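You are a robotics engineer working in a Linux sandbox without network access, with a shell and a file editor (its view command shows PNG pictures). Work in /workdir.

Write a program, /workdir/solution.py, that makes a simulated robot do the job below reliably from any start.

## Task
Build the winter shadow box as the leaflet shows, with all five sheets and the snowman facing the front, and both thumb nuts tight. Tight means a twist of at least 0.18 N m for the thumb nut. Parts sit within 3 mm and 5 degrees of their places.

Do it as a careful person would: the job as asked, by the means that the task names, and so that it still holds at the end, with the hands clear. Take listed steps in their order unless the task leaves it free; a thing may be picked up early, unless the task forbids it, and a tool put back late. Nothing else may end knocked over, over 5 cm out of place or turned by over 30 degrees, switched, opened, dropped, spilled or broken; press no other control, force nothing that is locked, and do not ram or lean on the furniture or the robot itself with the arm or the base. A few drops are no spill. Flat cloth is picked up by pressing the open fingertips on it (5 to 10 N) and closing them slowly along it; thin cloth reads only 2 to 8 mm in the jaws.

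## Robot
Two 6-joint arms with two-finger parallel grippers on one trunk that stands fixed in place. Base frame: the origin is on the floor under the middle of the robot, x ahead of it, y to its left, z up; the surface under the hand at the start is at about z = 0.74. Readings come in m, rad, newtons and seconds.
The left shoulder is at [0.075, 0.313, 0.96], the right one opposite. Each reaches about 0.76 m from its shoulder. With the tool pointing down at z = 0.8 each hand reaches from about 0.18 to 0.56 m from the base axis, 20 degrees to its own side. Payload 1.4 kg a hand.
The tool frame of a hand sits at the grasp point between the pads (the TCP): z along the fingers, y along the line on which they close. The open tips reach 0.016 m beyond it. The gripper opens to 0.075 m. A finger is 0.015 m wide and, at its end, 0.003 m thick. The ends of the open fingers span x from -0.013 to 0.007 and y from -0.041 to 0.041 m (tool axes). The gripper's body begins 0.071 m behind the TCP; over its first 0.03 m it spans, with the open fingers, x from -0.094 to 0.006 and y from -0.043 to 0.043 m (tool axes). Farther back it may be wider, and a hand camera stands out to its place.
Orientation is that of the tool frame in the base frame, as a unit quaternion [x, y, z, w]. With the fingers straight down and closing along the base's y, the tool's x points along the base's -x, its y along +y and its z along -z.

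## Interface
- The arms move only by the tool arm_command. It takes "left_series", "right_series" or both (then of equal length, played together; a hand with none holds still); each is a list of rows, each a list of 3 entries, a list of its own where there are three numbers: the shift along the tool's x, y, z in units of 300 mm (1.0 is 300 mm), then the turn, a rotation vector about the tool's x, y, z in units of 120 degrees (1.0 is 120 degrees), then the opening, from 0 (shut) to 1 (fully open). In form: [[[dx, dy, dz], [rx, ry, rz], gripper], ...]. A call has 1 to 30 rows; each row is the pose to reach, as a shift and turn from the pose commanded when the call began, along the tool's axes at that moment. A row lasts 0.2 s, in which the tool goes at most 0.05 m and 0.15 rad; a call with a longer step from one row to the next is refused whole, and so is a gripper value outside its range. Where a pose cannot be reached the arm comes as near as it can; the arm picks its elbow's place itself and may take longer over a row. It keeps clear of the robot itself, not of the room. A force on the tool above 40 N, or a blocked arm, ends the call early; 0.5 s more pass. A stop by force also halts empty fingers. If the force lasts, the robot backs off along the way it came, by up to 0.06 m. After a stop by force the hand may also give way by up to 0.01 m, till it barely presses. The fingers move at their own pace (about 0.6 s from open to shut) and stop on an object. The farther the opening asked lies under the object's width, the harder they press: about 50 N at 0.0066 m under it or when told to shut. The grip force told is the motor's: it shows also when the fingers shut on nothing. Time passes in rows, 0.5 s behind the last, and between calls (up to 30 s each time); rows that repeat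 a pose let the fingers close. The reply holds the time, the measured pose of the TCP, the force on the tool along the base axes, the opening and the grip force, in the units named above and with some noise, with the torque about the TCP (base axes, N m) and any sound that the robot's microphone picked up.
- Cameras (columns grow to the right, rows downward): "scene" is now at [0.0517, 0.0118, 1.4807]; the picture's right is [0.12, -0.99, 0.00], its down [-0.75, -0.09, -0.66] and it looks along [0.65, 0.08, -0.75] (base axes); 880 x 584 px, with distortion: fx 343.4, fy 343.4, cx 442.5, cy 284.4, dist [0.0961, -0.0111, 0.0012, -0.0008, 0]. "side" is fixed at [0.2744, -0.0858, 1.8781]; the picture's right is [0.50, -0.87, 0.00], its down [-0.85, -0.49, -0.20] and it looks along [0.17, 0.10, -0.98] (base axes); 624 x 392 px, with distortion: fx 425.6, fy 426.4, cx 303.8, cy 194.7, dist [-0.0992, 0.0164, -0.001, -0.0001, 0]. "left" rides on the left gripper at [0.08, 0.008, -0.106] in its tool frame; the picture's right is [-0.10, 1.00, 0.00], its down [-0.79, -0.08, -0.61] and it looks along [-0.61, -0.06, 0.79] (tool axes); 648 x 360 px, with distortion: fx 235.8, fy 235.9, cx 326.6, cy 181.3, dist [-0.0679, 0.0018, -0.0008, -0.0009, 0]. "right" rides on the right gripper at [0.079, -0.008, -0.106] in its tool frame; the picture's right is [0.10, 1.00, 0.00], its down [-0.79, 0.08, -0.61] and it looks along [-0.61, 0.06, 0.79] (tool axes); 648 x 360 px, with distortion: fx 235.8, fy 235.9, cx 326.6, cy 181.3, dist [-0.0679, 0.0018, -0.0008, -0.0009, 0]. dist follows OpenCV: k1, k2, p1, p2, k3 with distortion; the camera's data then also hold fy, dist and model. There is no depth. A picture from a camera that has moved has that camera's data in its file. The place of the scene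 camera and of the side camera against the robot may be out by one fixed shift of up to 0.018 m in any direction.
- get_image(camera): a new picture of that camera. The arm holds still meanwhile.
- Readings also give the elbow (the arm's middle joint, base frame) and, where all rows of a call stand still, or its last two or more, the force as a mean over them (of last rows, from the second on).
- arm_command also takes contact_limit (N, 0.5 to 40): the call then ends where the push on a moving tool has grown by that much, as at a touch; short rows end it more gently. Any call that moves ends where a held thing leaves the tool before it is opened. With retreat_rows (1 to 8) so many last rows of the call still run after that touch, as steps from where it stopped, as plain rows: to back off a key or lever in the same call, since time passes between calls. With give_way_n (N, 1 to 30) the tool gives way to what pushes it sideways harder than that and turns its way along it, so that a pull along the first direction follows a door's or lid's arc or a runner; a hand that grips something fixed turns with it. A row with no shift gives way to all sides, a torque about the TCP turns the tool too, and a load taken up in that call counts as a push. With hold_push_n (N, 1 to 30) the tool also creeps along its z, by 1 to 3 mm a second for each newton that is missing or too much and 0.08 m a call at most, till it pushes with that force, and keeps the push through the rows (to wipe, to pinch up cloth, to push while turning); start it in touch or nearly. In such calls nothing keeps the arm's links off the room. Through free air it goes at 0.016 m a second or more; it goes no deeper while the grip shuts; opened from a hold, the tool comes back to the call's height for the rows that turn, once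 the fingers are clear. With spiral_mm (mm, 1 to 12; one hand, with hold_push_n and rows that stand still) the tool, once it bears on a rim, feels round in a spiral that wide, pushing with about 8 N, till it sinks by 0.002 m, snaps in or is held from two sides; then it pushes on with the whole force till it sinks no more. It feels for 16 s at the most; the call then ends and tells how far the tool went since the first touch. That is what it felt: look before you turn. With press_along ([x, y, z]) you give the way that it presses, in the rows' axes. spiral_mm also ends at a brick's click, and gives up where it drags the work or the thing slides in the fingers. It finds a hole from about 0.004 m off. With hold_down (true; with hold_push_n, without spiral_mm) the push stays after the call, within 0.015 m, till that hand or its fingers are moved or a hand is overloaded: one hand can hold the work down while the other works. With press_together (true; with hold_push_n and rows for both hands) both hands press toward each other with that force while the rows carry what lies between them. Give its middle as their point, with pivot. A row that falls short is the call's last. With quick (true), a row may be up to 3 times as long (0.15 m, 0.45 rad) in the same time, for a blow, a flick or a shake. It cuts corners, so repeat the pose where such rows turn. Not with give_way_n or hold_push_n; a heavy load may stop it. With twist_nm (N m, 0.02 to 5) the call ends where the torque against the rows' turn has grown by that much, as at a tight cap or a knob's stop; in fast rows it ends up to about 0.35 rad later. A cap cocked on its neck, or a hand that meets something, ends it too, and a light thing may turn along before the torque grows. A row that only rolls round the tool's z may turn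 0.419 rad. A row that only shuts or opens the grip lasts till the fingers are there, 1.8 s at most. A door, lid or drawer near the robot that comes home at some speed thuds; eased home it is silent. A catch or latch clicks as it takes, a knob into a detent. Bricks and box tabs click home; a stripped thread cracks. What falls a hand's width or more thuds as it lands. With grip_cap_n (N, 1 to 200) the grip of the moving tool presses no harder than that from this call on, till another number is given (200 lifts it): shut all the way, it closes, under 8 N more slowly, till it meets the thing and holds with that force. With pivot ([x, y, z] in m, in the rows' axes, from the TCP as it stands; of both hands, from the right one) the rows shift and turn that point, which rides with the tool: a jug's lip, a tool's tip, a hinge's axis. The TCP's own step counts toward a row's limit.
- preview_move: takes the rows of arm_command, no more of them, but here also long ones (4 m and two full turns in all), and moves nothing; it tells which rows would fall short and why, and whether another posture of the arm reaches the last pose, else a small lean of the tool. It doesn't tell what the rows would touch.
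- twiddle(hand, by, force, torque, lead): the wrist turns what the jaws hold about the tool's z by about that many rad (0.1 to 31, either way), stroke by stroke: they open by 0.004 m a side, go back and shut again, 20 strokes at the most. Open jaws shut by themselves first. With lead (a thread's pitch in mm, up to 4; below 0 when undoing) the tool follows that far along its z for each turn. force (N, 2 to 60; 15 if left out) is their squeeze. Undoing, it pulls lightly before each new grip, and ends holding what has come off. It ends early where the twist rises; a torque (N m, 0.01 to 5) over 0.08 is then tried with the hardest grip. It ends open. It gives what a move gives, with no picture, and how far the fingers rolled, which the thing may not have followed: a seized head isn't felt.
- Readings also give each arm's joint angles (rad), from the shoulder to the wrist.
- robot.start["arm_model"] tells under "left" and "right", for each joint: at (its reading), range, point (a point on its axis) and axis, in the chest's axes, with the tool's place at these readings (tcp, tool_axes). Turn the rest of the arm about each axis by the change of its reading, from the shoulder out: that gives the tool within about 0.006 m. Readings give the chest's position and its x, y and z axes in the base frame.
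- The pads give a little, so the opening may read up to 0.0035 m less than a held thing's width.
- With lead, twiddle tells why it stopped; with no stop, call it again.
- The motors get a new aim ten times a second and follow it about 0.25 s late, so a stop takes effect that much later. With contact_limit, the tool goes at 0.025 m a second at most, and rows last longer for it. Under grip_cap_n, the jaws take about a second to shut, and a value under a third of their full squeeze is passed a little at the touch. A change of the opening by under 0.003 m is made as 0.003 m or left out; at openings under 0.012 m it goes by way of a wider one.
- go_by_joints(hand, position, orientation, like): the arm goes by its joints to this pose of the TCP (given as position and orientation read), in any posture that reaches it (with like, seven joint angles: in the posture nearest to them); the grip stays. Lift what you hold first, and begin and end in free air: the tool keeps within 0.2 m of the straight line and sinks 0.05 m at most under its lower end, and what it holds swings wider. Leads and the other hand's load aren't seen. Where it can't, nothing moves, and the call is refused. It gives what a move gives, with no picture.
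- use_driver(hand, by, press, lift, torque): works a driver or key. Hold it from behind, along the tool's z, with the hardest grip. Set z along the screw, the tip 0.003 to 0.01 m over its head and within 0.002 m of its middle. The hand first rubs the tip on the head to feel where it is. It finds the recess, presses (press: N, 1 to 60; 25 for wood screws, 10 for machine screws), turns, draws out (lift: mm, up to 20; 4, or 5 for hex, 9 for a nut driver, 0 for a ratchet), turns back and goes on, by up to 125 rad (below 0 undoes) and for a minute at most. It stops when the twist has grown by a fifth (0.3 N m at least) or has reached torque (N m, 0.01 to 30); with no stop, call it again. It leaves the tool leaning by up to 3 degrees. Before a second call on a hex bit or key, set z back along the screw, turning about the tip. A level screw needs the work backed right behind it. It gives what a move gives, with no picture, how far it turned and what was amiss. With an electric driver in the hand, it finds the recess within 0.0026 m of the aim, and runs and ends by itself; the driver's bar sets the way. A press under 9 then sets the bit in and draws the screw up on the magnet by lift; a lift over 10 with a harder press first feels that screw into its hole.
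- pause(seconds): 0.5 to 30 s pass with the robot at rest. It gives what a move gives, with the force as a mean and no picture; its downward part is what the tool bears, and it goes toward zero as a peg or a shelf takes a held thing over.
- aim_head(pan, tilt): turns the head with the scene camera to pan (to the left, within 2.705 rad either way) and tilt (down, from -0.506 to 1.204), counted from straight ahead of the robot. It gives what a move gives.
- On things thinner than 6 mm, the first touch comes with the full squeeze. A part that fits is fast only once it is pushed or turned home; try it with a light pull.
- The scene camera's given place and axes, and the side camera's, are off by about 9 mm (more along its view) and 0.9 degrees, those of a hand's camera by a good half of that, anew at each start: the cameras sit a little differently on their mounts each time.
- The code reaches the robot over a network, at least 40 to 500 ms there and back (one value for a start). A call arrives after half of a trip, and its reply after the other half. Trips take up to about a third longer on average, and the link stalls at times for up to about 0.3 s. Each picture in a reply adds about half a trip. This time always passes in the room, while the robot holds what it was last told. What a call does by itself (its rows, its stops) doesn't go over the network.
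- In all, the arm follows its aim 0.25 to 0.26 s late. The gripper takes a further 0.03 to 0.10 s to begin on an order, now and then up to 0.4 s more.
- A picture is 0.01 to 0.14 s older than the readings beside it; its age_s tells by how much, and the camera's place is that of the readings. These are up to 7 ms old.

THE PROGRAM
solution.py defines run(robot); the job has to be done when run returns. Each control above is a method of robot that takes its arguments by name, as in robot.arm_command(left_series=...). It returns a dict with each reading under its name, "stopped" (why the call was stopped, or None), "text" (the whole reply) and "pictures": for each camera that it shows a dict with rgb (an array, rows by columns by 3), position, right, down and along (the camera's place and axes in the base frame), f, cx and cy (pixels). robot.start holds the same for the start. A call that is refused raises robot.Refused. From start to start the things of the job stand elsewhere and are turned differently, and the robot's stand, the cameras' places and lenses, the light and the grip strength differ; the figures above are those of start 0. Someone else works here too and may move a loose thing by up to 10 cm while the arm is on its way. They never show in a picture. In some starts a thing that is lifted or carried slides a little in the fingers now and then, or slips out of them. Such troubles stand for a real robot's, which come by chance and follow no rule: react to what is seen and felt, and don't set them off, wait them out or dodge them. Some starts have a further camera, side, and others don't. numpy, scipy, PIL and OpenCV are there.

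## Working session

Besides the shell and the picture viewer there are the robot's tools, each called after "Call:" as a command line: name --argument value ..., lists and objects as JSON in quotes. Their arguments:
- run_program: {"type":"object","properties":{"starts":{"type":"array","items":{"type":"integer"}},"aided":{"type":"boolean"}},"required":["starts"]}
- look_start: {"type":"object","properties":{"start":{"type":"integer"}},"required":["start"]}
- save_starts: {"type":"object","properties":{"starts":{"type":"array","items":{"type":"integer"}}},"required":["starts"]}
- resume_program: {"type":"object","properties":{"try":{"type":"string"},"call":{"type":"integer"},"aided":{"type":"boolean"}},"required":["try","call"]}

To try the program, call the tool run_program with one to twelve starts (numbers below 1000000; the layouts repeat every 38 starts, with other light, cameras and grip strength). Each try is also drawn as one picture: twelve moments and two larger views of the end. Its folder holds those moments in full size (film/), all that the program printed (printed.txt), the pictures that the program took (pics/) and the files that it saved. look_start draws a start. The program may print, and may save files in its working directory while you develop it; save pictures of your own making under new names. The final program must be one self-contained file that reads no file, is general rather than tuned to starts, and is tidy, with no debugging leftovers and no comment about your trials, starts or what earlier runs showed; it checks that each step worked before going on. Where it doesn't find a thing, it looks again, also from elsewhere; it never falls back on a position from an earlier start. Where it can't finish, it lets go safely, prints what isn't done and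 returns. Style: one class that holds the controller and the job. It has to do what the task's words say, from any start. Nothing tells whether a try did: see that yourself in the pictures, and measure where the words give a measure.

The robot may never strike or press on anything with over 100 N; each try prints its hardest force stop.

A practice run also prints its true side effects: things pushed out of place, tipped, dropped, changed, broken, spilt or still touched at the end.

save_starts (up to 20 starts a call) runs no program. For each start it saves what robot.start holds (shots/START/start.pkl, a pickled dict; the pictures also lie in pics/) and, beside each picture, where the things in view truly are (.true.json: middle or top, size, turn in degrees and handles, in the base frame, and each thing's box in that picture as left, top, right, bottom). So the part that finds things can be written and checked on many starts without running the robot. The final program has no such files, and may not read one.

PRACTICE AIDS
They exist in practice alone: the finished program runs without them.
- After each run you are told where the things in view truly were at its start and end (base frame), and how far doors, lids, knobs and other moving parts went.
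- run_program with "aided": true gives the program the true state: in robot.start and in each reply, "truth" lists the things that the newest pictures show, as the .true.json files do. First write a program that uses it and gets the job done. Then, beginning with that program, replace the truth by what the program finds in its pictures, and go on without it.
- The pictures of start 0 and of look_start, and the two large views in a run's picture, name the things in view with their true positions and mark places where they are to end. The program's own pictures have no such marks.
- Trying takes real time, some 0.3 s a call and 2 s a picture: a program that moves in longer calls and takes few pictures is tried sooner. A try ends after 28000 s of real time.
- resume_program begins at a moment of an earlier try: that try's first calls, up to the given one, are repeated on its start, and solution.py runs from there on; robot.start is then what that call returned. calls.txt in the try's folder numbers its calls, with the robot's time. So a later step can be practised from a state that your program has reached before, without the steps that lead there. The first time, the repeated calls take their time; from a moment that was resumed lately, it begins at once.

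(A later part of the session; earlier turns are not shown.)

View /workdir/v/a.png

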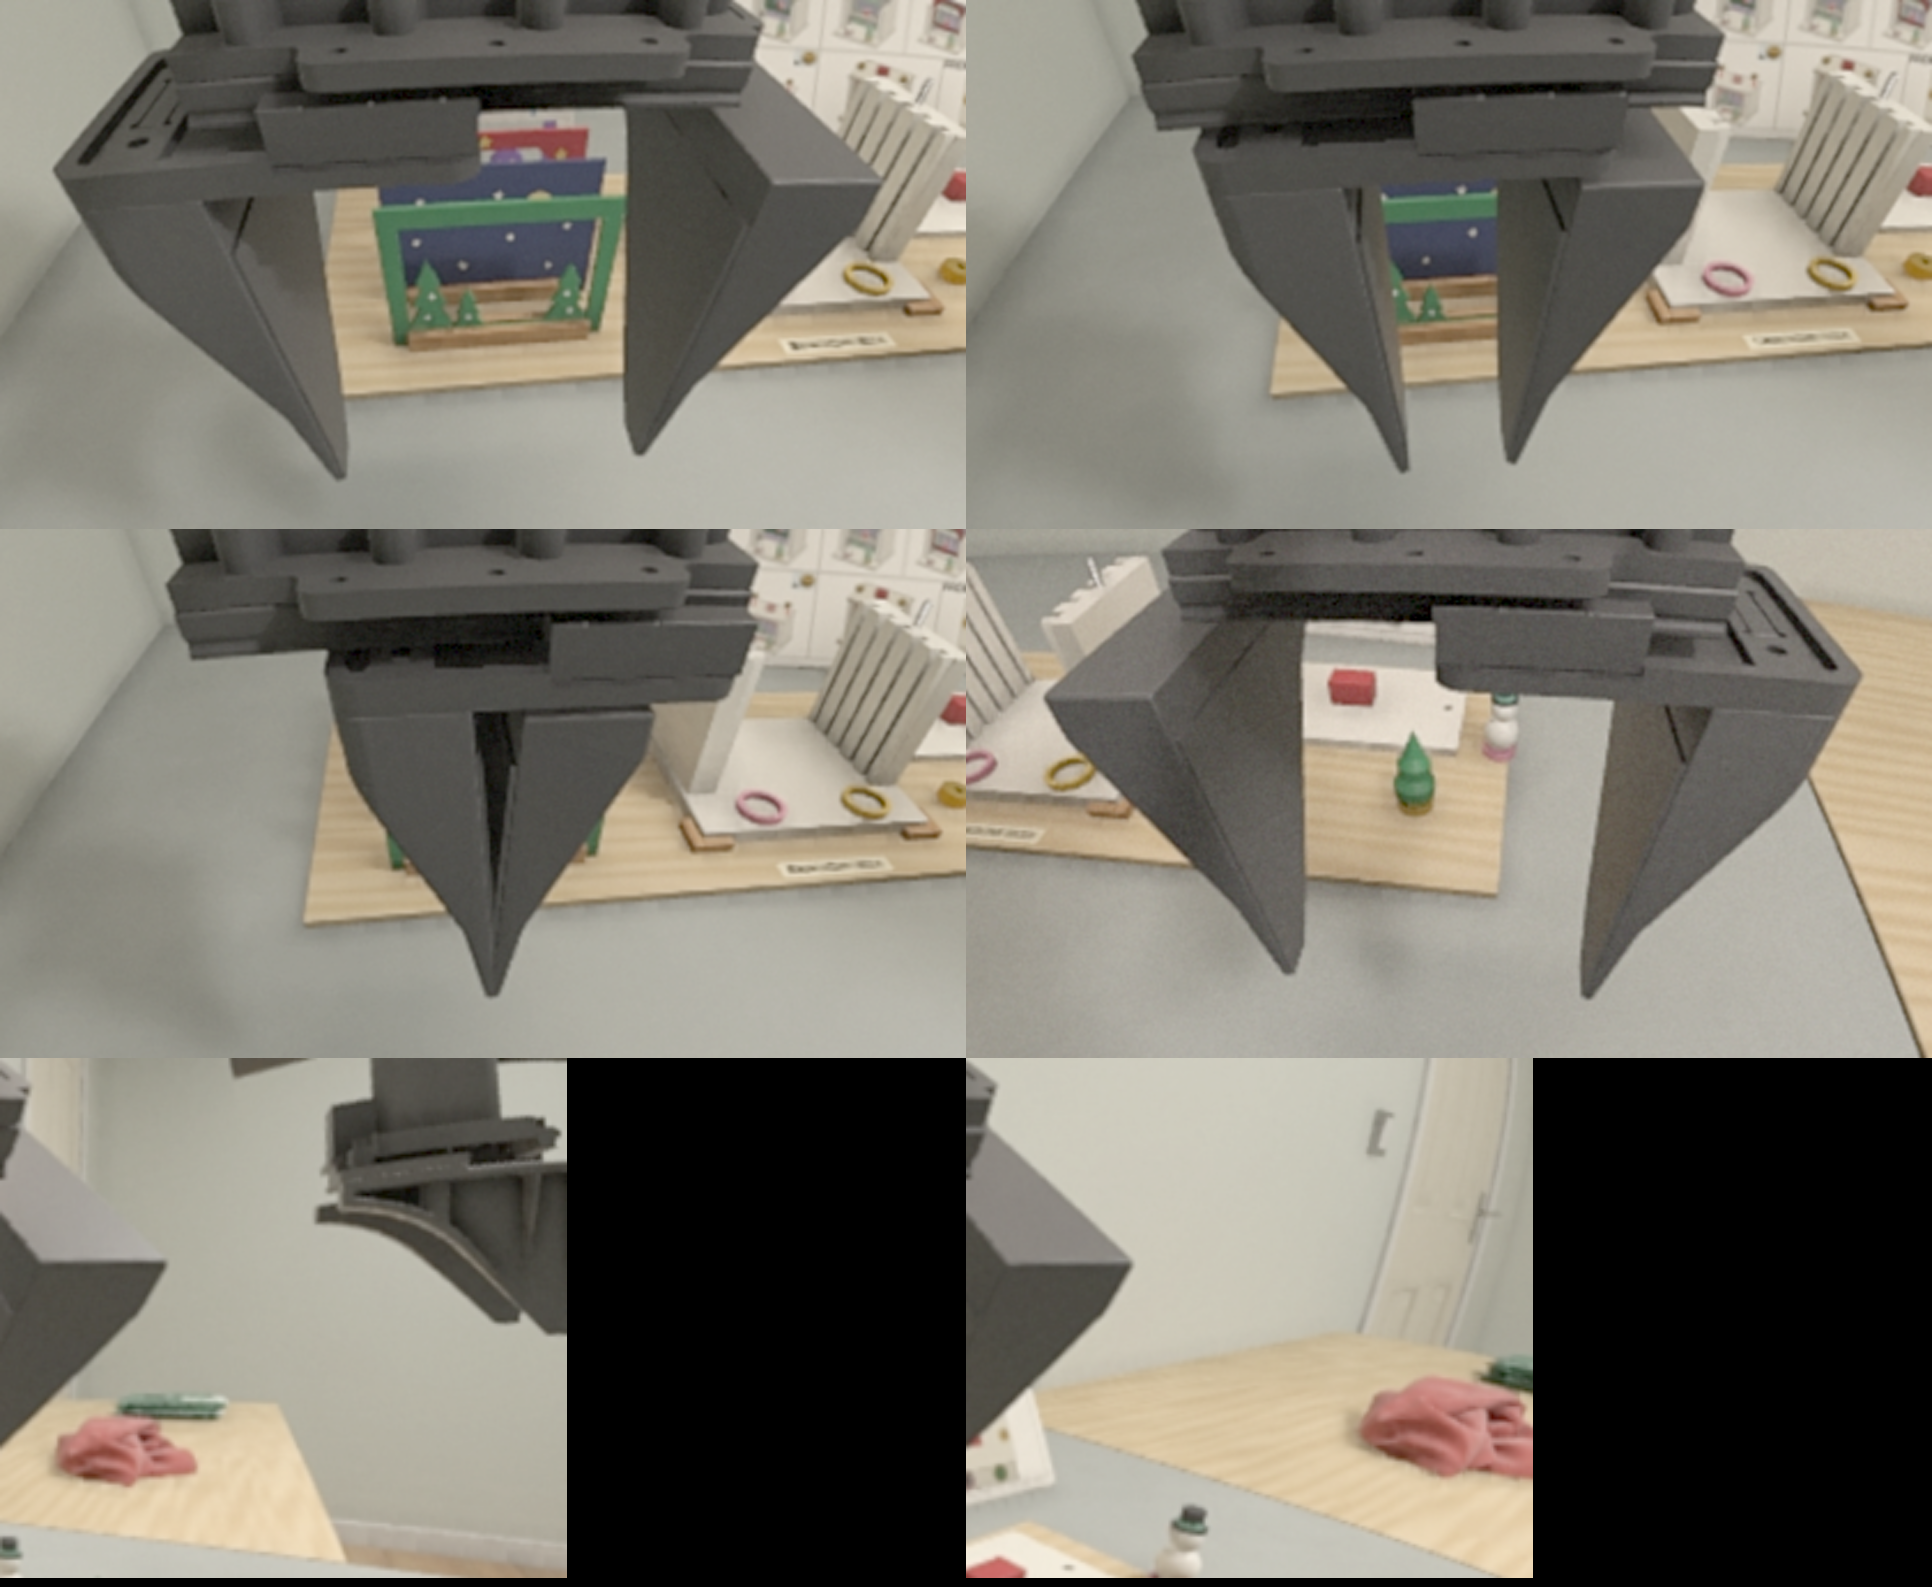

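```bash
cd /workdir && cat > t6.py <<'E'
from geo import *
import pickle
from common import grid,save,start
np.set_printoptions(precision=1,suppress=True,linewidth=200)
cal=pickle.load(open('dq.pkl','rb'))
pics=[]
for s in(19,2):
    st,rec,log=pickle.load(open(f'runs/008_start{s}/rec.pkl','rb'))
    for i in range(12):
        tag,h,r,rd=rec[i]; pics.append((s,h,rd[h+'_opening'],View(r['pictures'][h])))
X={k:v[3]@twist(v[4][6:]) for k,v in cal.items()}
def ray(v,T,x,y): return T[:3,:3]@v.rays(np.array([647-((x+.5)/2.3-.5+110),359-((y+.5)/2.3-.5)]))
T=X[19,'left']; v=pics[0][3]; print(T*1000)
for nm,a,b in(('tip',(640,455),(546,463)),('B',(690,385),(582,395)),('C',(860,222),(727,228)),('D',(878,182),(737,185)),('E',(625,420),(537,430)),('front',(770,183),(612,187)),('Ltip',(340,478),(438,472)),('LB',(290,415),(405,405)),('LC',(130,285),(275,275)),('LD',(57,172),(230,150))):
    s=1 if nm[0]!='L' else -1
    d1,d2=ray(v,T,*a),ray(v,T,*b); t=np.linalg.lstsq(np.c_[d1,-d2],np.array([0,-s*.025,0]),rcond=None)[0]; print(nm,(T[:3,3]+t[0]*d1+[0,s*.0375,0])*1000)
E
python t6.py
```

```text
[[-102.3 -787.1 -608.3   79.9]
 [ 994.7  -84.3  -58.2    8.9]
 [  -5.4 -611.   791.6 -103.3]
 [   0.     0.     0.  1000. ]]
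tip [ 7.4 -1.4 16.2]
B [  6.3  -7.4 -10.2]
C [  5.3 -27.1 -51. ]
D [  5.6 -26.  -58.9]
E [-5.7 -1.2 18.3]
front [  8.1  -4.7 -60.6]
Ltip [ 6.3  1.5 15.8]
LB [  5.7   6.7 -10.6]
LC [  2.7  24.7 -46. ]
LD [  4.1  24.2 -67.6]
```

```bash
cd /workdir && cat > t7.py <<'E'
exec(open('t6.py').read().split('T=X[19')[0])
F=dict(ax=6,at=1.8,az=15.8,bx=6,bt=7,cx=5,ct=26,ex=-6,et=0,ez=16,fx=-50,ft=0,qx=6)
def fm(g,w):
    g=type('g',(),{k:v/1000 for k,v in g.items()}); P=[];D=[]
    for s in(1,-1):
        def p(x,t,z): return np.array([x,s*(w/2+t),z])
        A,B,C=p(g.ax,g.at,g.az),p(g.bx,g.bt,-.010),p(g.cx,g.ct,-.05); E,Fp,Q=p(g.ex,g.et,g.ez),p(g.fx,g.ft,-.03),p(g.qx,g.et,g.ez)
        for a,b,n,lo,hi in((A,B,10,.1,.85),(B,C,14,.1,.85),(E,Fp,14,.12,.9),(Q,E,4,.25,.8),(A,p(g.ax,0,g.az),2,.4,.6)):
            P.append(a+(b-a)*np.linspace(lo,hi,n)[:,None]); D.append(np.tile((b-a)/np.linalg.norm(b-a),(n,1)))
    return np.vstack(P),np.vstack(D)
groups=[[X[k],[(w,v) for s,h,w,v in pics if (s,h)==k and w>.02],X[k],np.array([1.2e-3]*3+[.004]*3)] for k in X]
for i in range(38):
    st=start(i)
    for h in SIDE:
        v=View(st['pictures'][h]); T=inv(pose(st[h+'_position'],Rot.from_quat(st[h+'_orientation']).as_matrix()))@v.T
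        groups.append([T,[(st[h+'_opening'],v)],T,np.array([3e-3]*3+[.006]*3)])
keys=[k for k in F if k not in('az','ez','et')]
def meas(v,T,w,r):
    P,D=fm(F,w); uv=v.project(P,T); d=v.project(P+D*1e-3,T)-uv; n=d[:,::-1]*[1,-1]/np.linalg.norm(d,axis=1)[:,None]
    e,g=v.edges(uv,n,r); Jg=np.stack([((v.project(fm({**F,k:F[k]+.01},w)[0],T)-uv)*n).sum(1)*100 for k in keys],1)
    return e,g,jac(v,T,P,n),Jg
for r in(14,10,7,5,3,3,2,2):
    data=[[np.concatenate(a) for a in zip(*[meas(v,g[0],w,r) for w,v in g[1]])]+[np.zeros(6)] for g in groups]; y=np.zeros(len(keys))
    for it in range(8):
        H=np.eye(len(keys))*(.3 if r<8 else 1e4); b=np.zeros(len(keys)); keep=[]
        for (e,g,J,Jg,x),gr in zip(data,groups):
            res=e-J@x-Jg@y; w=np.clip((g-.2)/.4,0,1)/(1+(res/(r*.25))**2)**2; D0=inv(gr[0])@gr[2]; x0=np.r_[D0[:3,3],logm(D0[:3,:3])]; Pi=np.diag(1/gr[3]**2)*.1
            A=np.linalg.inv(J.T@(J*w[:,None])+Pi); Bm=J.T@(Jg*w[:,None]); c=J.T@(w*e)+Pi@x0
            H+=Jg.T@(Jg*w[:,None])-Bm.T@A@Bm; b+=Jg.T@(w*e)-Bm.T@A@c; keep.append((A,Bm,c))
        y=np.linalg.solve(H,b)
        for d,(A,Bm,c) in zip(data,keep): d[4]=A@(c-Bm@y)
    for k,d in zip(keys,y): F[k]+=d
    for g,d in zip(groups,data): g[0]=g[0]@twist(d[4])
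print({k:round(float(v),2) for k,v in F.items()})
dd=np.array([np.r_[g[0][:3,3]-g[2][:3,3],logm(g[0][:3,:3]@g[2][:3,:3].T)] for g in groups])*1000
print(dd[:4]); print(dd[4::2].mean(0),dd[5::2].mean(0),dd[4:].std(0),abs(dd[4:]).max(0))
res=[d[0]-d[2]@d[4]-d[3]@y for d in data]; print(np.array([np.mean(abs(r)<.5) for r in res])*100); print(np.median(np.array(res[4:]),0).reshape(2,-1)*10)
ims=[]
for g,k in((groups[0],0),(groups[1],2),(groups[9],0),(groups[20],0)):
    w,v=g[1][k]; im=cv2.resize(v.rgb,None,fx=4,fy=4,interpolation=cv2.INTER_CUBIC)
    for u in v.project(fm(F,w)[0],g[0]): cv2.circle(im,tuple(((u+.5)*4-.5).round().astype(int).tolist()),1,(255,0,0),-1)
    ims.append(im[::-1,::-1][400:900,800:1750])
save('a',grid(ims,2))
E
time python t7.py
```

```text
{'ax': 5.6, 'at': 2.56, 'az': 15.8, 'bx': 5.07, 'bt': 7.49, 'cx': 5.55, 'ct': 23.65, 'ex': -8.09, 'et': 0.0, 'ez': 16.0, 'fx': -46.62, 'ft': 1.83, 'qx': 6.01}
[[-1.6 -0.4 -0.1  3.1  1.1 -9. ]
 [ 4.2 -0.1 10.2  2.5 -2.5 11.2]
 [ 2.5 -4.9  0.5 -7.6 -0.1 -9.4]
 [-0.4  0.9  3.1 -1.   1.3 15.2]]
[-1.4  0.2  1.8 -2.1  1.5 -1.3] [ 0.6  0.5  0.  -2.4  0.1 -0.7] [3.3 2.6 5.1 5.7 5.3 4.3] [ 9.8  7.3 14.5 14.8 11.9 15.9]
[ 91.8  94.6  90.6  94.3  94.3  97.7  84.1 100.   95.5  96.6  79.5  88.6  86.4  95.5  94.3 100.   97.7  97.7  97.7  97.7  90.9  54.5  93.2  97.7  95.5  94.3  97.7  98.9  96.6  48.9  90.9  53.4  94.3
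  97.7  92.  100.   94.3  98.9  96.6  98.9  92.   97.7  92.   98.9  90.9  97.7  94.3  93.2  94.3  67.   85.2  94.3  94.3  98.9  92.   65.9  93.2  65.9  89.8  94.3  92.   96.6  88.6  98.9  95.5  93.2
  89.8 100.   95.5  93.2  94.3  96.6  95.5 100.   93.2  98.9  92.   98.9  48.9  95.5]
[[ 0.   0.2  0.2  0.3  0.4  0.3  0.5  0.9  0.8  0.5 -0.1 -0.1 -0.2 -0.3 -0.3 -0.4 -0.3 -0.1 -0.  -0.   0.1  0.1  0.4  0.4  3.6  1.4 -1.  -2.5 -1.8 -1.8 -1.  -0.6 -0.5 -0.5 -0.2 -0.2  0.2  0.4 -0.2
  -0.6 -0.7  1.2 -0.6  0.1]
 [ 1.   0.7  0.7  0.5  0.2  0.4  0.2  0.3  0.  -0.1 -0.1 -0.2 -0.4 -0.1 -0.  -0.1 -0.2  0.  -0.   0.1 -0.1 -0.   0.   0.2 -4.4 -2.8 -0.3  0.6  0.8  0.9  0.5  0.3  0.2 -0.3 -0.6 -0.6 -1.  -1.3  0.2
   0.6  0.4 -1.9 -0.  -0.5]]
real	0m4.256s
user	0m3.894s
sys	0m0.438s
```

View /workdir/v/a.png

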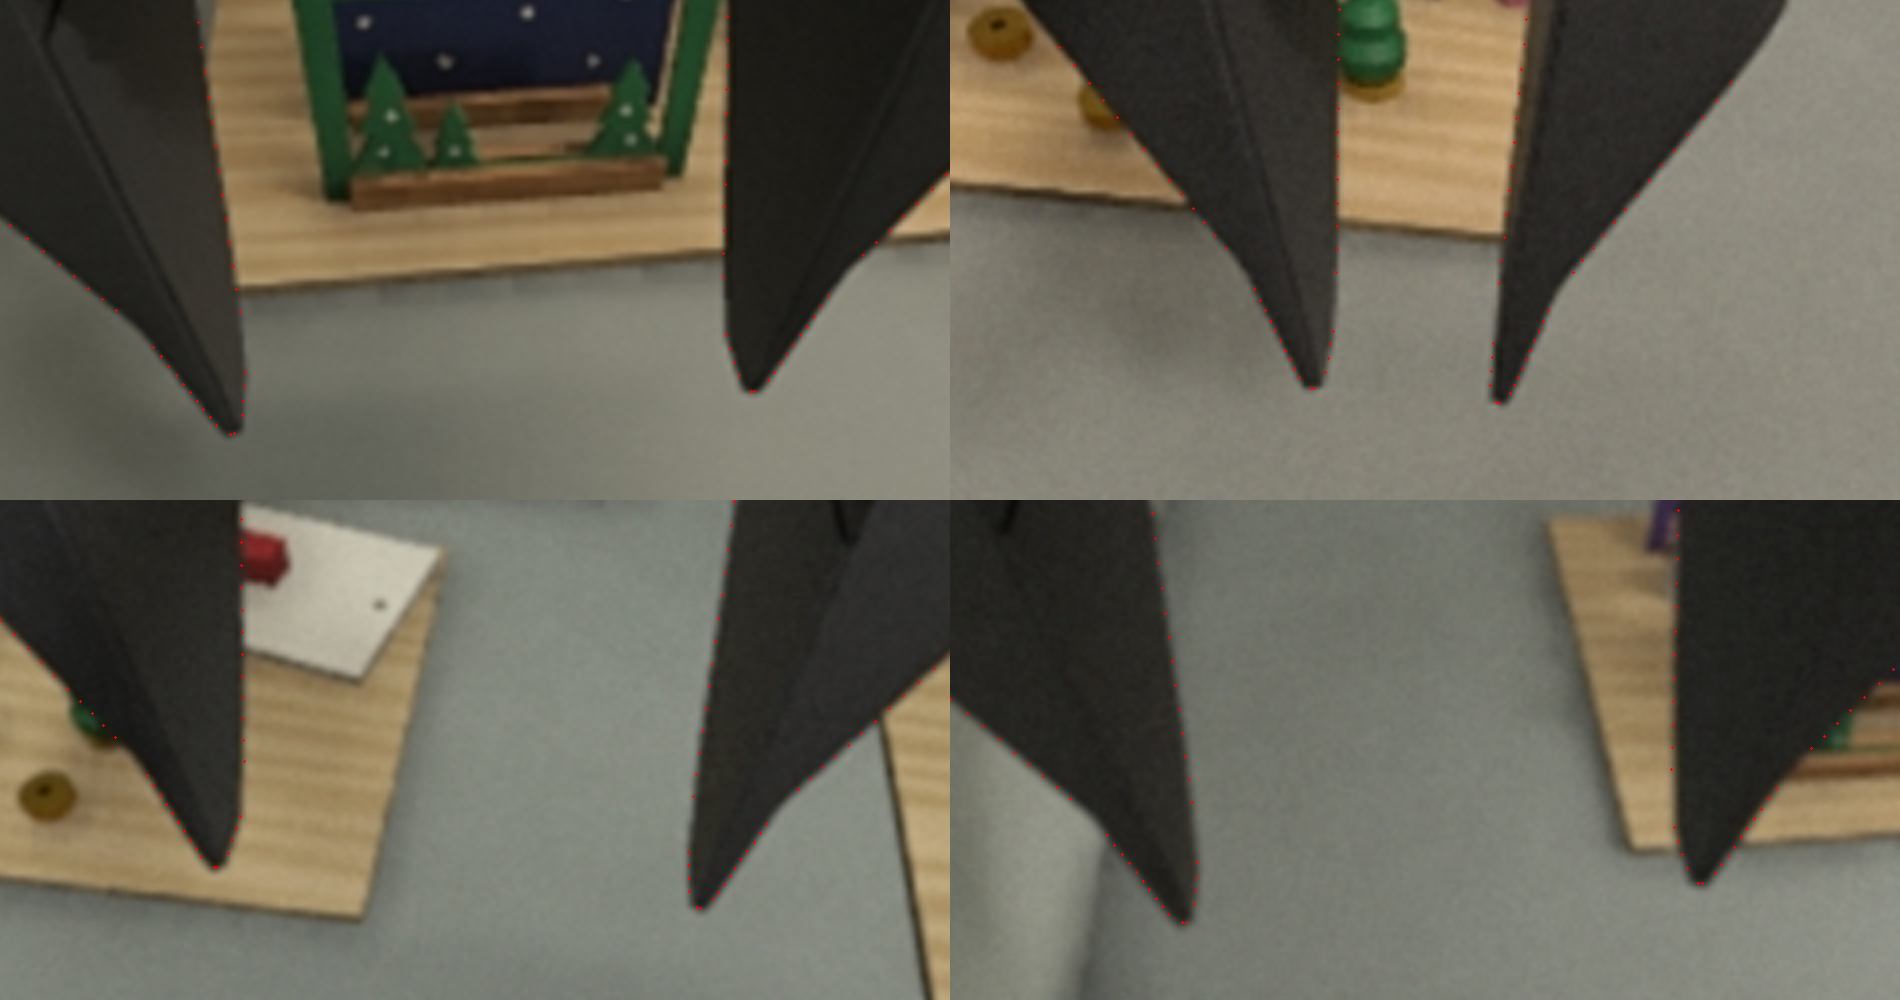

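```bash
cd /workdir && cat > e6.py <<'E'
def run(robot):
    c=C(robot); np.set_printoptions(precision=1,suppress=True,linewidth=200); rng=np.random.default_rng(1)
    tr={t['name']:np.array(t['centre']) for t in robot.start['truth']}
    f=tr['night sky sheet']+[0.031,-0.235,0]
    def jmove(h,T):
        q0=inverse(h,c.goal[h]); q1=inverse(h,T); n=int(np.abs(q1-q0).max()/0.045)+1
        Ts=c.comp(h,[forward(h,q0+(q1-q0)*k/n) for k in range(1,n+1)]); Ts+=Ts[-1:]; c.goal[h]=T
        for k in range(0,len(Ts),30): c.send({h:Ts[k:k+30]})
    for h in SIDE:
        s=SIDE[h]; n=0
        jmove(h,pose([0.28,0.33*s,0.97],aim(0,0))); c.pic(h,'jaw')
        while n<24:
            X=f+[rng.uniform(-.05,.05),rng.uniform(-.08,.08),0.02]
            T=c.view(h,X,-s*rng.uniform(-40,110),rng.uniform(-10,60),rng.uniform(0.2,0.4),rng.uniform(10,32))
            cam=T@np.array([0.08,0,-0.106,1])
            if T[2,3]<(0.93 if T[0,3]>.33 else .87) or cam[2]<0.93 or cam[0]<.2 or slack(inverse(h,T))<.06: continue
            jmove(h,T); c.pic(h,'frame'); n+=1
        jmove(h,pose([0.28,0.33*s,0.97],aim(0,0)))
    h='right'
    robot.aim_head(pan=-0.2,tilt=0.8)
    T0=pose([0.45,-0.1,1.15],aim(10,100))
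    for r in(0,45,90,-45,-90):
        T=T0@pose(R=rz(math.radians(r)))
        print(r,slack(inverse(h,T)))
        if slack(inverse(h,T))>0.03: jmove(h,T); c.pic('scene','hand')
    jmove(h,pose([0.33,-0.08,0.93],aim(0,0))); 
    for yaw in(0,45,90):
        jmove(h,pose([0.33,-0.08,0.93],aim(yaw,0)))
        jmove('left',c.view('left',[0.33,-0.08,1.0],-80,70,0.3,20)); c.pic('left','hand')
    jmove('left',pose([0.28,0.33,0.97],aim(0,0)))
    jmove(h,pose([0.36,-0.1,0.9],aim(30,10)))
    for t in range(8):
        d=rng.choice([-1,1],6); base=inverse(h,c.sent[h]); q0=c.q(h)
        cmd=q0+d*np.where(d>0,UP,DN)*0.5
        for k in range(9):
            c.send({h:[forward(h,cmd)]}); c.log.append((cmd,c.q(h),inverse(h,c.tcp(h)))); cmd=cmd+d*(0.003 if t<4 else 0.006)
    c.dump()
E
cat k2.py c2.py e6.py > solution.py
```

```text
(no output)
```

Call:
run_program --starts '[19,7]' --aided true

```text
start 19: the program crashed; ended at 384 s after 142 calls; force stops 0; side effects: none; picture: runs/009_start19/film.png
truly, at the start (base frame, m): night sky sheet middle [0.482, 0.273, 0.799], turned -90.0 degrees; village sheet middle [0.617, 0.273, 0.799], turned -90.0 degrees; fir wood sheet middle [0.437, 0.273, 0.799], turned -90.0 degrees; snowdrift sheet middle [0.572, 0.273, 0.799], turned -90.0 degrees; front arch sheet middle [0.527, 0.273, 0.799], turned -90.0 degrees; shadow box roof middle [0.585, -0.19, 0.764], turned -90.0 degrees; wooden snowman figure middle [0.54, -0.314, 0.778], turned 72.0 degrees; wooden fir figure middle [0.47, -0.259, 0.779], turned -111.0 degrees; thumb nut middle [0.472, -0.102, 0.755], turned 90.0 degrees; thumb nut middle [0.437, -0.162, 0.755], turned 90.0 degrees
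truly, at the end (base frame, m): night sky sheet middle [0.482, 0.273, 0.799], turned -90.0 degrees; village sheet middle [0.617, 0.273, 0.799], turned -90.0 degrees; fir wood sheet middle [0.437, 0.273, 0.799], turned -90.0 degrees; snowdrift sheet middle [0.572, 0.273, 0.799], turned -90.0 degrees; front arch sheet middle [0.527, 0.273, 0.799], turned -90.0 degrees; shadow box roof middle [0.585, -0.19, 0.764], turned -90.0 degrees; wooden snowman figure middle [0.54, -0.314, 0.778], turned 72.0 degrees; wooden fir figure middle [0.47, -0.259, 0.779], turned -111.0 degrees; thumb nut middle [0.472, -0.102, 0.755], turned 90.0 degrees; thumb nut middle [0.437, -0.162, 0.755], turned 90.0 degrees; shadow box frame middle [0.513, 0.038, 0.815], turned -90.0 degrees; shadow box board middle [0.527, 0.038, 0.751], turned -90.0 degrees
0 0.7515360016880375
45 0.6777351476636642
90 0.5458375605194123
-45 0.7447556704434171
-90 0.3704539021598068
Traceback (most recent call last):
  File "solution.py", line 127, in run
    jmove('left',pose([0.28,0.33,0.97],aim(0,0)))
    ~~~~~^^^^^^^^^^^^^^^^^^^^^^^^^^^^^^^^^^^^^^^^
  File "solution.py", line 105, in jmove
    for k in range(0,len(Ts),30): c.send({h:Ts[k:k+30]})
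                                  ~~~~~~^^^^^^^^^^^^^^^^
  File "solution.py", line 63, in send
    s.read=s.robot.arm_command(**args,**kw)
           ~~~~~~~~~~~~~~~~~~~^^^^^^^^^^^^^
Refused: row 1 steps farther than a row can; nothing moved

start 7: the program crashed; ended at 347 s after 139 calls; force stops 0; side effects: none; picture: runs/009_start7/film.png
truly, at the start (base frame, m): night sky sheet middle [0.482, 0.373, 0.799], turned -90.0 degrees; village sheet middle [0.617, 0.373, 0.799], turned -90.0 degrees; fir wood sheet middle [0.437, 0.373, 0.799], turned -90.0 degrees; snowdrift sheet middle [0.572, 0.373, 0.799], turned -90.0 degrees; front arch sheet middle [0.527, 0.373, 0.799], turned -90.0 degrees; shadow box roof middle [0.585, -0.09, 0.764], turned -90.0 degrees; wooden snowman figure middle [0.511, -0.276, 0.752], turned -4.0 degrees; wooden fir figure middle [0.448, -0.278, 0.752], turned -51.0 degrees; thumb nut middle [0.463, -0.017, 0.755], turned 16.0 degrees; thumb nut middle [0.42, -0.093, 0.755], turned -96.0 degrees
truly, at the end (base frame, m): night sky sheet middle [0.482, 0.373, 0.799], turned -90.0 degrees; village sheet middle [0.617, 0.373, 0.799], turned -90.0 degrees; fir wood sheet middle [0.437, 0.373, 0.799], turned -90.0 degrees; snowdrift sheet middle [0.572, 0.373, 0.799], turned -90.0 degrees; front arch sheet middle [0.527, 0.373, 0.799], turned -90.0 degrees; shadow box roof middle [0.585, -0.09, 0.764], turned -90.0 degrees; wooden snowman figure middle [0.511, -0.276, 0.752], turned -4.0 degrees; wooden fir figure middle [0.448, -0.278, 0.752], turned -51.0 degrees; thumb nut middle [0.463, -0.017, 0.755], turned 16.0 degrees; thumb nut middle [0.42, -0.093, 0.755], turned -96.0 degrees; shadow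 box frame middle [0.513, 0.138, 0.815], turned -90.0 degrees; shadow box board middle [0.527, 0.138, 0.751], turned -90.0 degrees
0 0.7515360016880375
45 0.6777351476636642
90 0.5458375605194123
-45 0.7447556704434171
-90 0.3704539021598068
Traceback (most recent call last):
  File "solution.py", line 127, in run
    jmove('left',pose([0.28,0.33,0.97],aim(0,0)))
    ~~~~~^^^^^^^^^^^^^^^^^^^^^^^^^^^^^^^^^^^^^^^^
  File "solution.py", line 105, in jmove
    for k in range(0,len(Ts),30): c.send({h:Ts[k:k+30]})
                                  ~~~~~~^^^^^^^^^^^^^^^^
  File "solution.py", line 63, in send
    s.read=s.robot.arm_command(**args,**kw)
           ~~~~~~~~~~~~~~~~~~~^^^^^^^^^^^^^
Refused: row 1 steps farther than a row can; nothing moved
```

```bash
cd /workdir && python - <<'E'
s=open('e6.py').read()
a=s.index("    jmove(h,pose([0.33,-0.08,0.93],aim(0,0))); "); b=s.index("    jmove(h,pose([0.36,-0.1,0.9]")
s=s[:a]+s[b:]
s=s.replace("def run(robot):\n    c=C(robot);","def run(robot):\n    c=C(robot)\n    try: body(robot,c)\n    finally: c.dump()\ndef body(robot,c):\n   ")
open('e6.py','w').write(s)
E
cat k2.py c2.py e6.py > solution.py; python -m py_compile solution.py
```

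```text
(no output)
```

Call:
run_program --starts '[19,7]' --aided true

```text
start 19: the program ran to its end; ended at 427 s after 204 calls; force stops 0; side effects: none; picture: runs/010_start19/film.png
truly, at the start (base frame, m): night sky sheet middle [0.482, 0.273, 0.799], turned -90.0 degrees; village sheet middle [0.617, 0.273, 0.799], turned -90.0 degrees; fir wood sheet middle [0.437, 0.273, 0.799], turned -90.0 degrees; snowdrift sheet middle [0.572, 0.273, 0.799], turned -90.0 degrees; front arch sheet middle [0.527, 0.273, 0.799], turned -90.0 degrees; shadow box roof middle [0.585, -0.19, 0.764], turned -90.0 degrees; wooden snowman figure middle [0.54, -0.314, 0.778], turned 72.0 degrees; wooden fir figure middle [0.47, -0.259, 0.779], turned -111.0 degrees; thumb nut middle [0.472, -0.102, 0.755], turned 90.0 degrees; thumb nut middle [0.437, -0.162, 0.755], turned 90.0 degrees
truly, at the end (base frame, m): night sky sheet middle [0.482, 0.273, 0.799], turned -90.0 degrees; village sheet middle [0.617, 0.273, 0.799], turned -90.0 degrees; fir wood sheet middle [0.437, 0.273, 0.799], turned -90.0 degrees; snowdrift sheet middle [0.572, 0.273, 0.799], turned -90.0 degrees; front arch sheet middle [0.527, 0.273, 0.799], turned -90.0 degrees; shadow box roof middle [0.585, -0.19, 0.764], turned -90.0 degrees; wooden snowman figure middle [0.54, -0.314, 0.778], turned 72.0 degrees; wooden fir figure middle [0.47, -0.259, 0.779], turned -111.0 degrees; thumb nut middle [0.472, -0.102, 0.755], turned 90.0 degrees; thumb nut middle [0.437, -0.162, 0.755], turned 90.0 degrees; shadow box frame middle [0.513, 0.038, 0.815], turned -90.0 degrees; shadow box board middle [0.527, 0.038, 0.751], turned -90.0 degrees
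0 0.7515360016880375
45 0.6777351476636642
90 0.5458375605194123
-45 0.7447556704434171
-90 0.3704539021598068

start 7: the program ran to its end; ended at 386 s after 201 calls; force stops 0; side effects: none; picture: runs/010_start7/film.png
truly, at the start (base frame, m): night sky sheet middle [0.482, 0.373, 0.799], turned -90.0 degrees; village sheet middle [0.617, 0.373, 0.799], turned -90.0 degrees; fir wood sheet middle [0.437, 0.373, 0.799], turned -90.0 degrees; snowdrift sheet middle [0.572, 0.373, 0.799], turned -90.0 degrees; front arch sheet middle [0.527, 0.373, 0.799], turned -90.0 degrees; shadow box roof middle [0.585, -0.09, 0.764], turned -90.0 degrees; wooden snowman figure middle [0.511, -0.276, 0.752], turned -4.0 degrees; wooden fir figure middle [0.448, -0.278, 0.752], turned -51.0 degrees; thumb nut middle [0.463, -0.017, 0.755], turned 16.0 degrees; thumb nut middle [0.42, -0.093, 0.755], turned -96.0 degrees
truly, at the end (base frame, m): night sky sheet middle [0.482, 0.373, 0.799], turned -90.0 degrees; village sheet middle [0.617, 0.373, 0.799], turned -90.0 degrees; fir wood sheet middle [0.437, 0.373, 0.799], turned -90.0 degrees; snowdrift sheet middle [0.572, 0.373, 0.799], turned -90.0 degrees; front arch sheet middle [0.527, 0.373, 0.799], turned -90.0 degrees; shadow box roof middle [0.585, -0.09, 0.764], turned -90.0 degrees; wooden snowman figure middle [0.511, -0.276, 0.752], turned -4.0 degrees; wooden fir figure middle [0.448, -0.278, 0.752], turned -51.0 degrees; thumb nut middle [0.463, -0.017, 0.755], turned 16.0 degrees; thumb nut middle [0.42, -0.093, 0.755], turned -96.0 degrees; shadow box frame middle [0.513, 0.138, 0.815], turned -90.0 degrees; shadow box board middle [0.527, 0.138, 0.751], turned -90.0 degrees
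0 0.7515360016880375
45 0.6777351476636642
90 0.5458375605194123
-45 0.7447556704434171
-90 0.3704539021598068
```

```bash
cd /workdir && cat > t8.py <<'E'
from geo import *
import pickle
from common import grid,save
np.set_printoptions(precision=1,suppress=True,linewidth=200)
st,rec,log=pickle.load(open('runs/010_start19/rec.pkl','rb'))
for t in range(8):
    L=log[t*9:t*9+9]; cmd=np.array([l[0] for l in L]); q=np.array([l[2] for l in L])
    if t in(0,1,4,5): print(np.c_[(cmd-q),np.diff(q,axis=0,prepend=q[:1])]*1000)
ims=[]
for tag,cam,r,rd in rec:
    if tag!='hand': continue
    v=View(r['pictures'][cam]); T=pose(rd['right_position'],Rot.from_quat(rd['right_orientation']).as_matrix())
    e=app(inv(T),v.T[:3,3]); side=abs(e[1])>abs(e[0]); print(e*1000)
    a=np.arange(-.14,.14,.0005); z=np.arange(-.30,.04,.0005); A,Z=np.meshgrid(a,z)
    P=np.stack([A,0*A,Z] if side else [0*A-.03,A,Z],-1); im=v.sample((255*(v.rgb/255.)**.55).astype(np.uint8),v.project(app(T,P)))
    for k in range(0,len(a),40): im[::4,k]=(255,0,0) if k!=280 else (0,0,255)
    for k in range(0,len(z),40): im[k,::4]=(255,0,0) if k!=600 else (0,0,255)
    ims.append(im)
save('a',grid([ims[0],ims[2],ims[4]],3))
E
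python t8.py
```

```text
[[  1.7 -11.5   7.9  -8.6   2.5   0.5   0.    0.    0.    0.    0.    0. ]
 [  2.7 -14.5   6.4  -7.2   5.4   3.5   1.9   0.    4.4  -4.4   0.2  -0. ]
 [  5.4 -17.4   9.3 -10.2   8.3   6.2   0.4  -0.1   0.1  -0.    0.1   0.4]
 [  7.  -20.3  12.2 -13.2  11.1   7.9   1.3  -0.1   0.1  -0.    0.2   1.3]
 [  7.6 -20.9   8.2  -9.1   8.3   5.1   2.4  -2.4   7.   -7.1   5.8   5.8]
 [  6.2 -25.7  13.7 -13.6   9.1   9.7   4.3   1.8  -2.5   1.5   2.1  -1.6]
 [  9.1 -28.4  16.3 -16.5  12.1  12.6   0.2  -0.3   0.4  -0.1   0.    0.1]
 [ 10.8 -27.5  16.7 -15.2  12.6  10.7   1.2  -3.9   2.5  -4.3   2.5   4.8]
 [  8.4 -26.6  12.6 -11.9  11.8  13.    5.5  -3.9   7.1  -6.3   3.8   0.7]]
[[  5.8 -12.6  -7.9   6.9  -3.4   5.2   0.    0.    0.    0.    0.    0. ]
 [  7.5 -15.3 -10.9   9.6  -6.5   8.8   1.3  -0.3   0.    0.3   0.   -0.7]
 [  7.1 -17.9 -12.8  11.   -9.9  10.4   3.4  -0.3  -1.2   1.6   0.4   1.4]
 [  6.6 -20.9 -15.8  14.5 -11.6   9.8   3.4  -0.    0.   -0.6  -1.3   3.6]
 [  5.3 -24.8 -16.3  10.2 -13.4   8.3   4.3   0.9  -2.5   7.3  -1.3   4.5]
 [  7.8 -23.1 -20.6  11.8 -10.7  12.3   0.5  -4.8   1.3   1.5  -5.7  -1. ]
 [  6.2 -24.9 -17.8  10.3 -13.3  10.7   4.6  -1.1  -5.8   4.5  -0.4   4.6]
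 [  7.2 -29.2  -8.5   1.7 -12.2  11.3   2.    1.2 -12.3  11.6  -4.1   2.4]
 [  8.3 -24.7 -13.3   7.6 -10.3  10.6   1.9  -7.4   1.8  -2.9  -4.9   3.7]]
[[  2.4   8.    4.6  -5.    4.2  -3.5   0.    0.    0.    0.    0.    0. ]
 [  5.   14.1   9.7 -10.1  10.2  -6.6   3.4  -0.1   0.9  -0.9   0.   -2.9]
 [  9.2  18.   14.2 -14.   12.4 -10.3   1.9   2.2   1.5  -2.1   3.7  -2.4]
 [  8.5  22.6   9.9 -10.4  12.8  -9.7   6.6   1.3  10.3  -9.6   5.6  -6.6]
 [  7.1  22.6   8.2  -6.2   9.2 -10.2   7.4   6.    7.7 -10.1   9.6  -5.5]
 [  7.9  18.7  14.  -10.5  10.   -8.3   5.2   9.9   0.2  -1.7   5.2  -7.9]
 [  7.6  19.9  15.3 -14.3   7.9  -9.8   6.3   4.8   4.7  -2.2   8.1  -4.5]
 [ 11.5  21.7  12.1 -12.   12.   -7.6   2.1   4.3   9.2  -8.3   1.9  -8.2]
 [  6.2  23.    9.3 -10.    8.6 -11.5  11.2   4.7   8.8  -8.    9.4  -2.1]]
[[ -1.    8.2  -5.6   6.5   1.3   3.6   0.    0.    0.    0.    0.    0. ]
 [ -3.7  14.8 -12.9  13.1   7.6  10.3  -3.3  -0.6   1.3  -0.6  -0.3  -0.7]
 [ -5.4  20.4 -18.8  18.1   9.9  12.6  -4.4   0.4  -0.1   1.    3.7   3.6]
 [ -5.8  19.7 -17.1   8.3  10.8  15.5  -5.6   6.7  -7.7  15.8   5.1   3.2]
 [ -4.   24.8 -22.7  12.4  15.7  14.8  -7.8   0.9  -0.4   1.9   1.1   6.7]
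 [ -7.7  23.7 -21.1  11.7  10.8  13.4  -2.2   7.   -7.7   6.7  10.9   7.4]
 [ -5.1  20.2 -20.6  11.3  14.2  15.3  -8.6   9.5  -6.4   6.4   2.6   4.1]
 [ -5.8  19.8 -19.4  10.4   9.4  12.4  -5.3   6.4  -7.2   6.9  10.8   8.9]
 [ -5.1  23.1 -21.9  13.5   9.8  12.7  -6.8   2.7  -3.5   2.9   5.6   5.7]]
[-393.2  146.9 -310. ]
[-176.5  382.9 -307.4]
[ 144.2  396.5 -315.2]
[-385.7 -178.3 -313.5]
[-148.1 -395.  -314.8]
```

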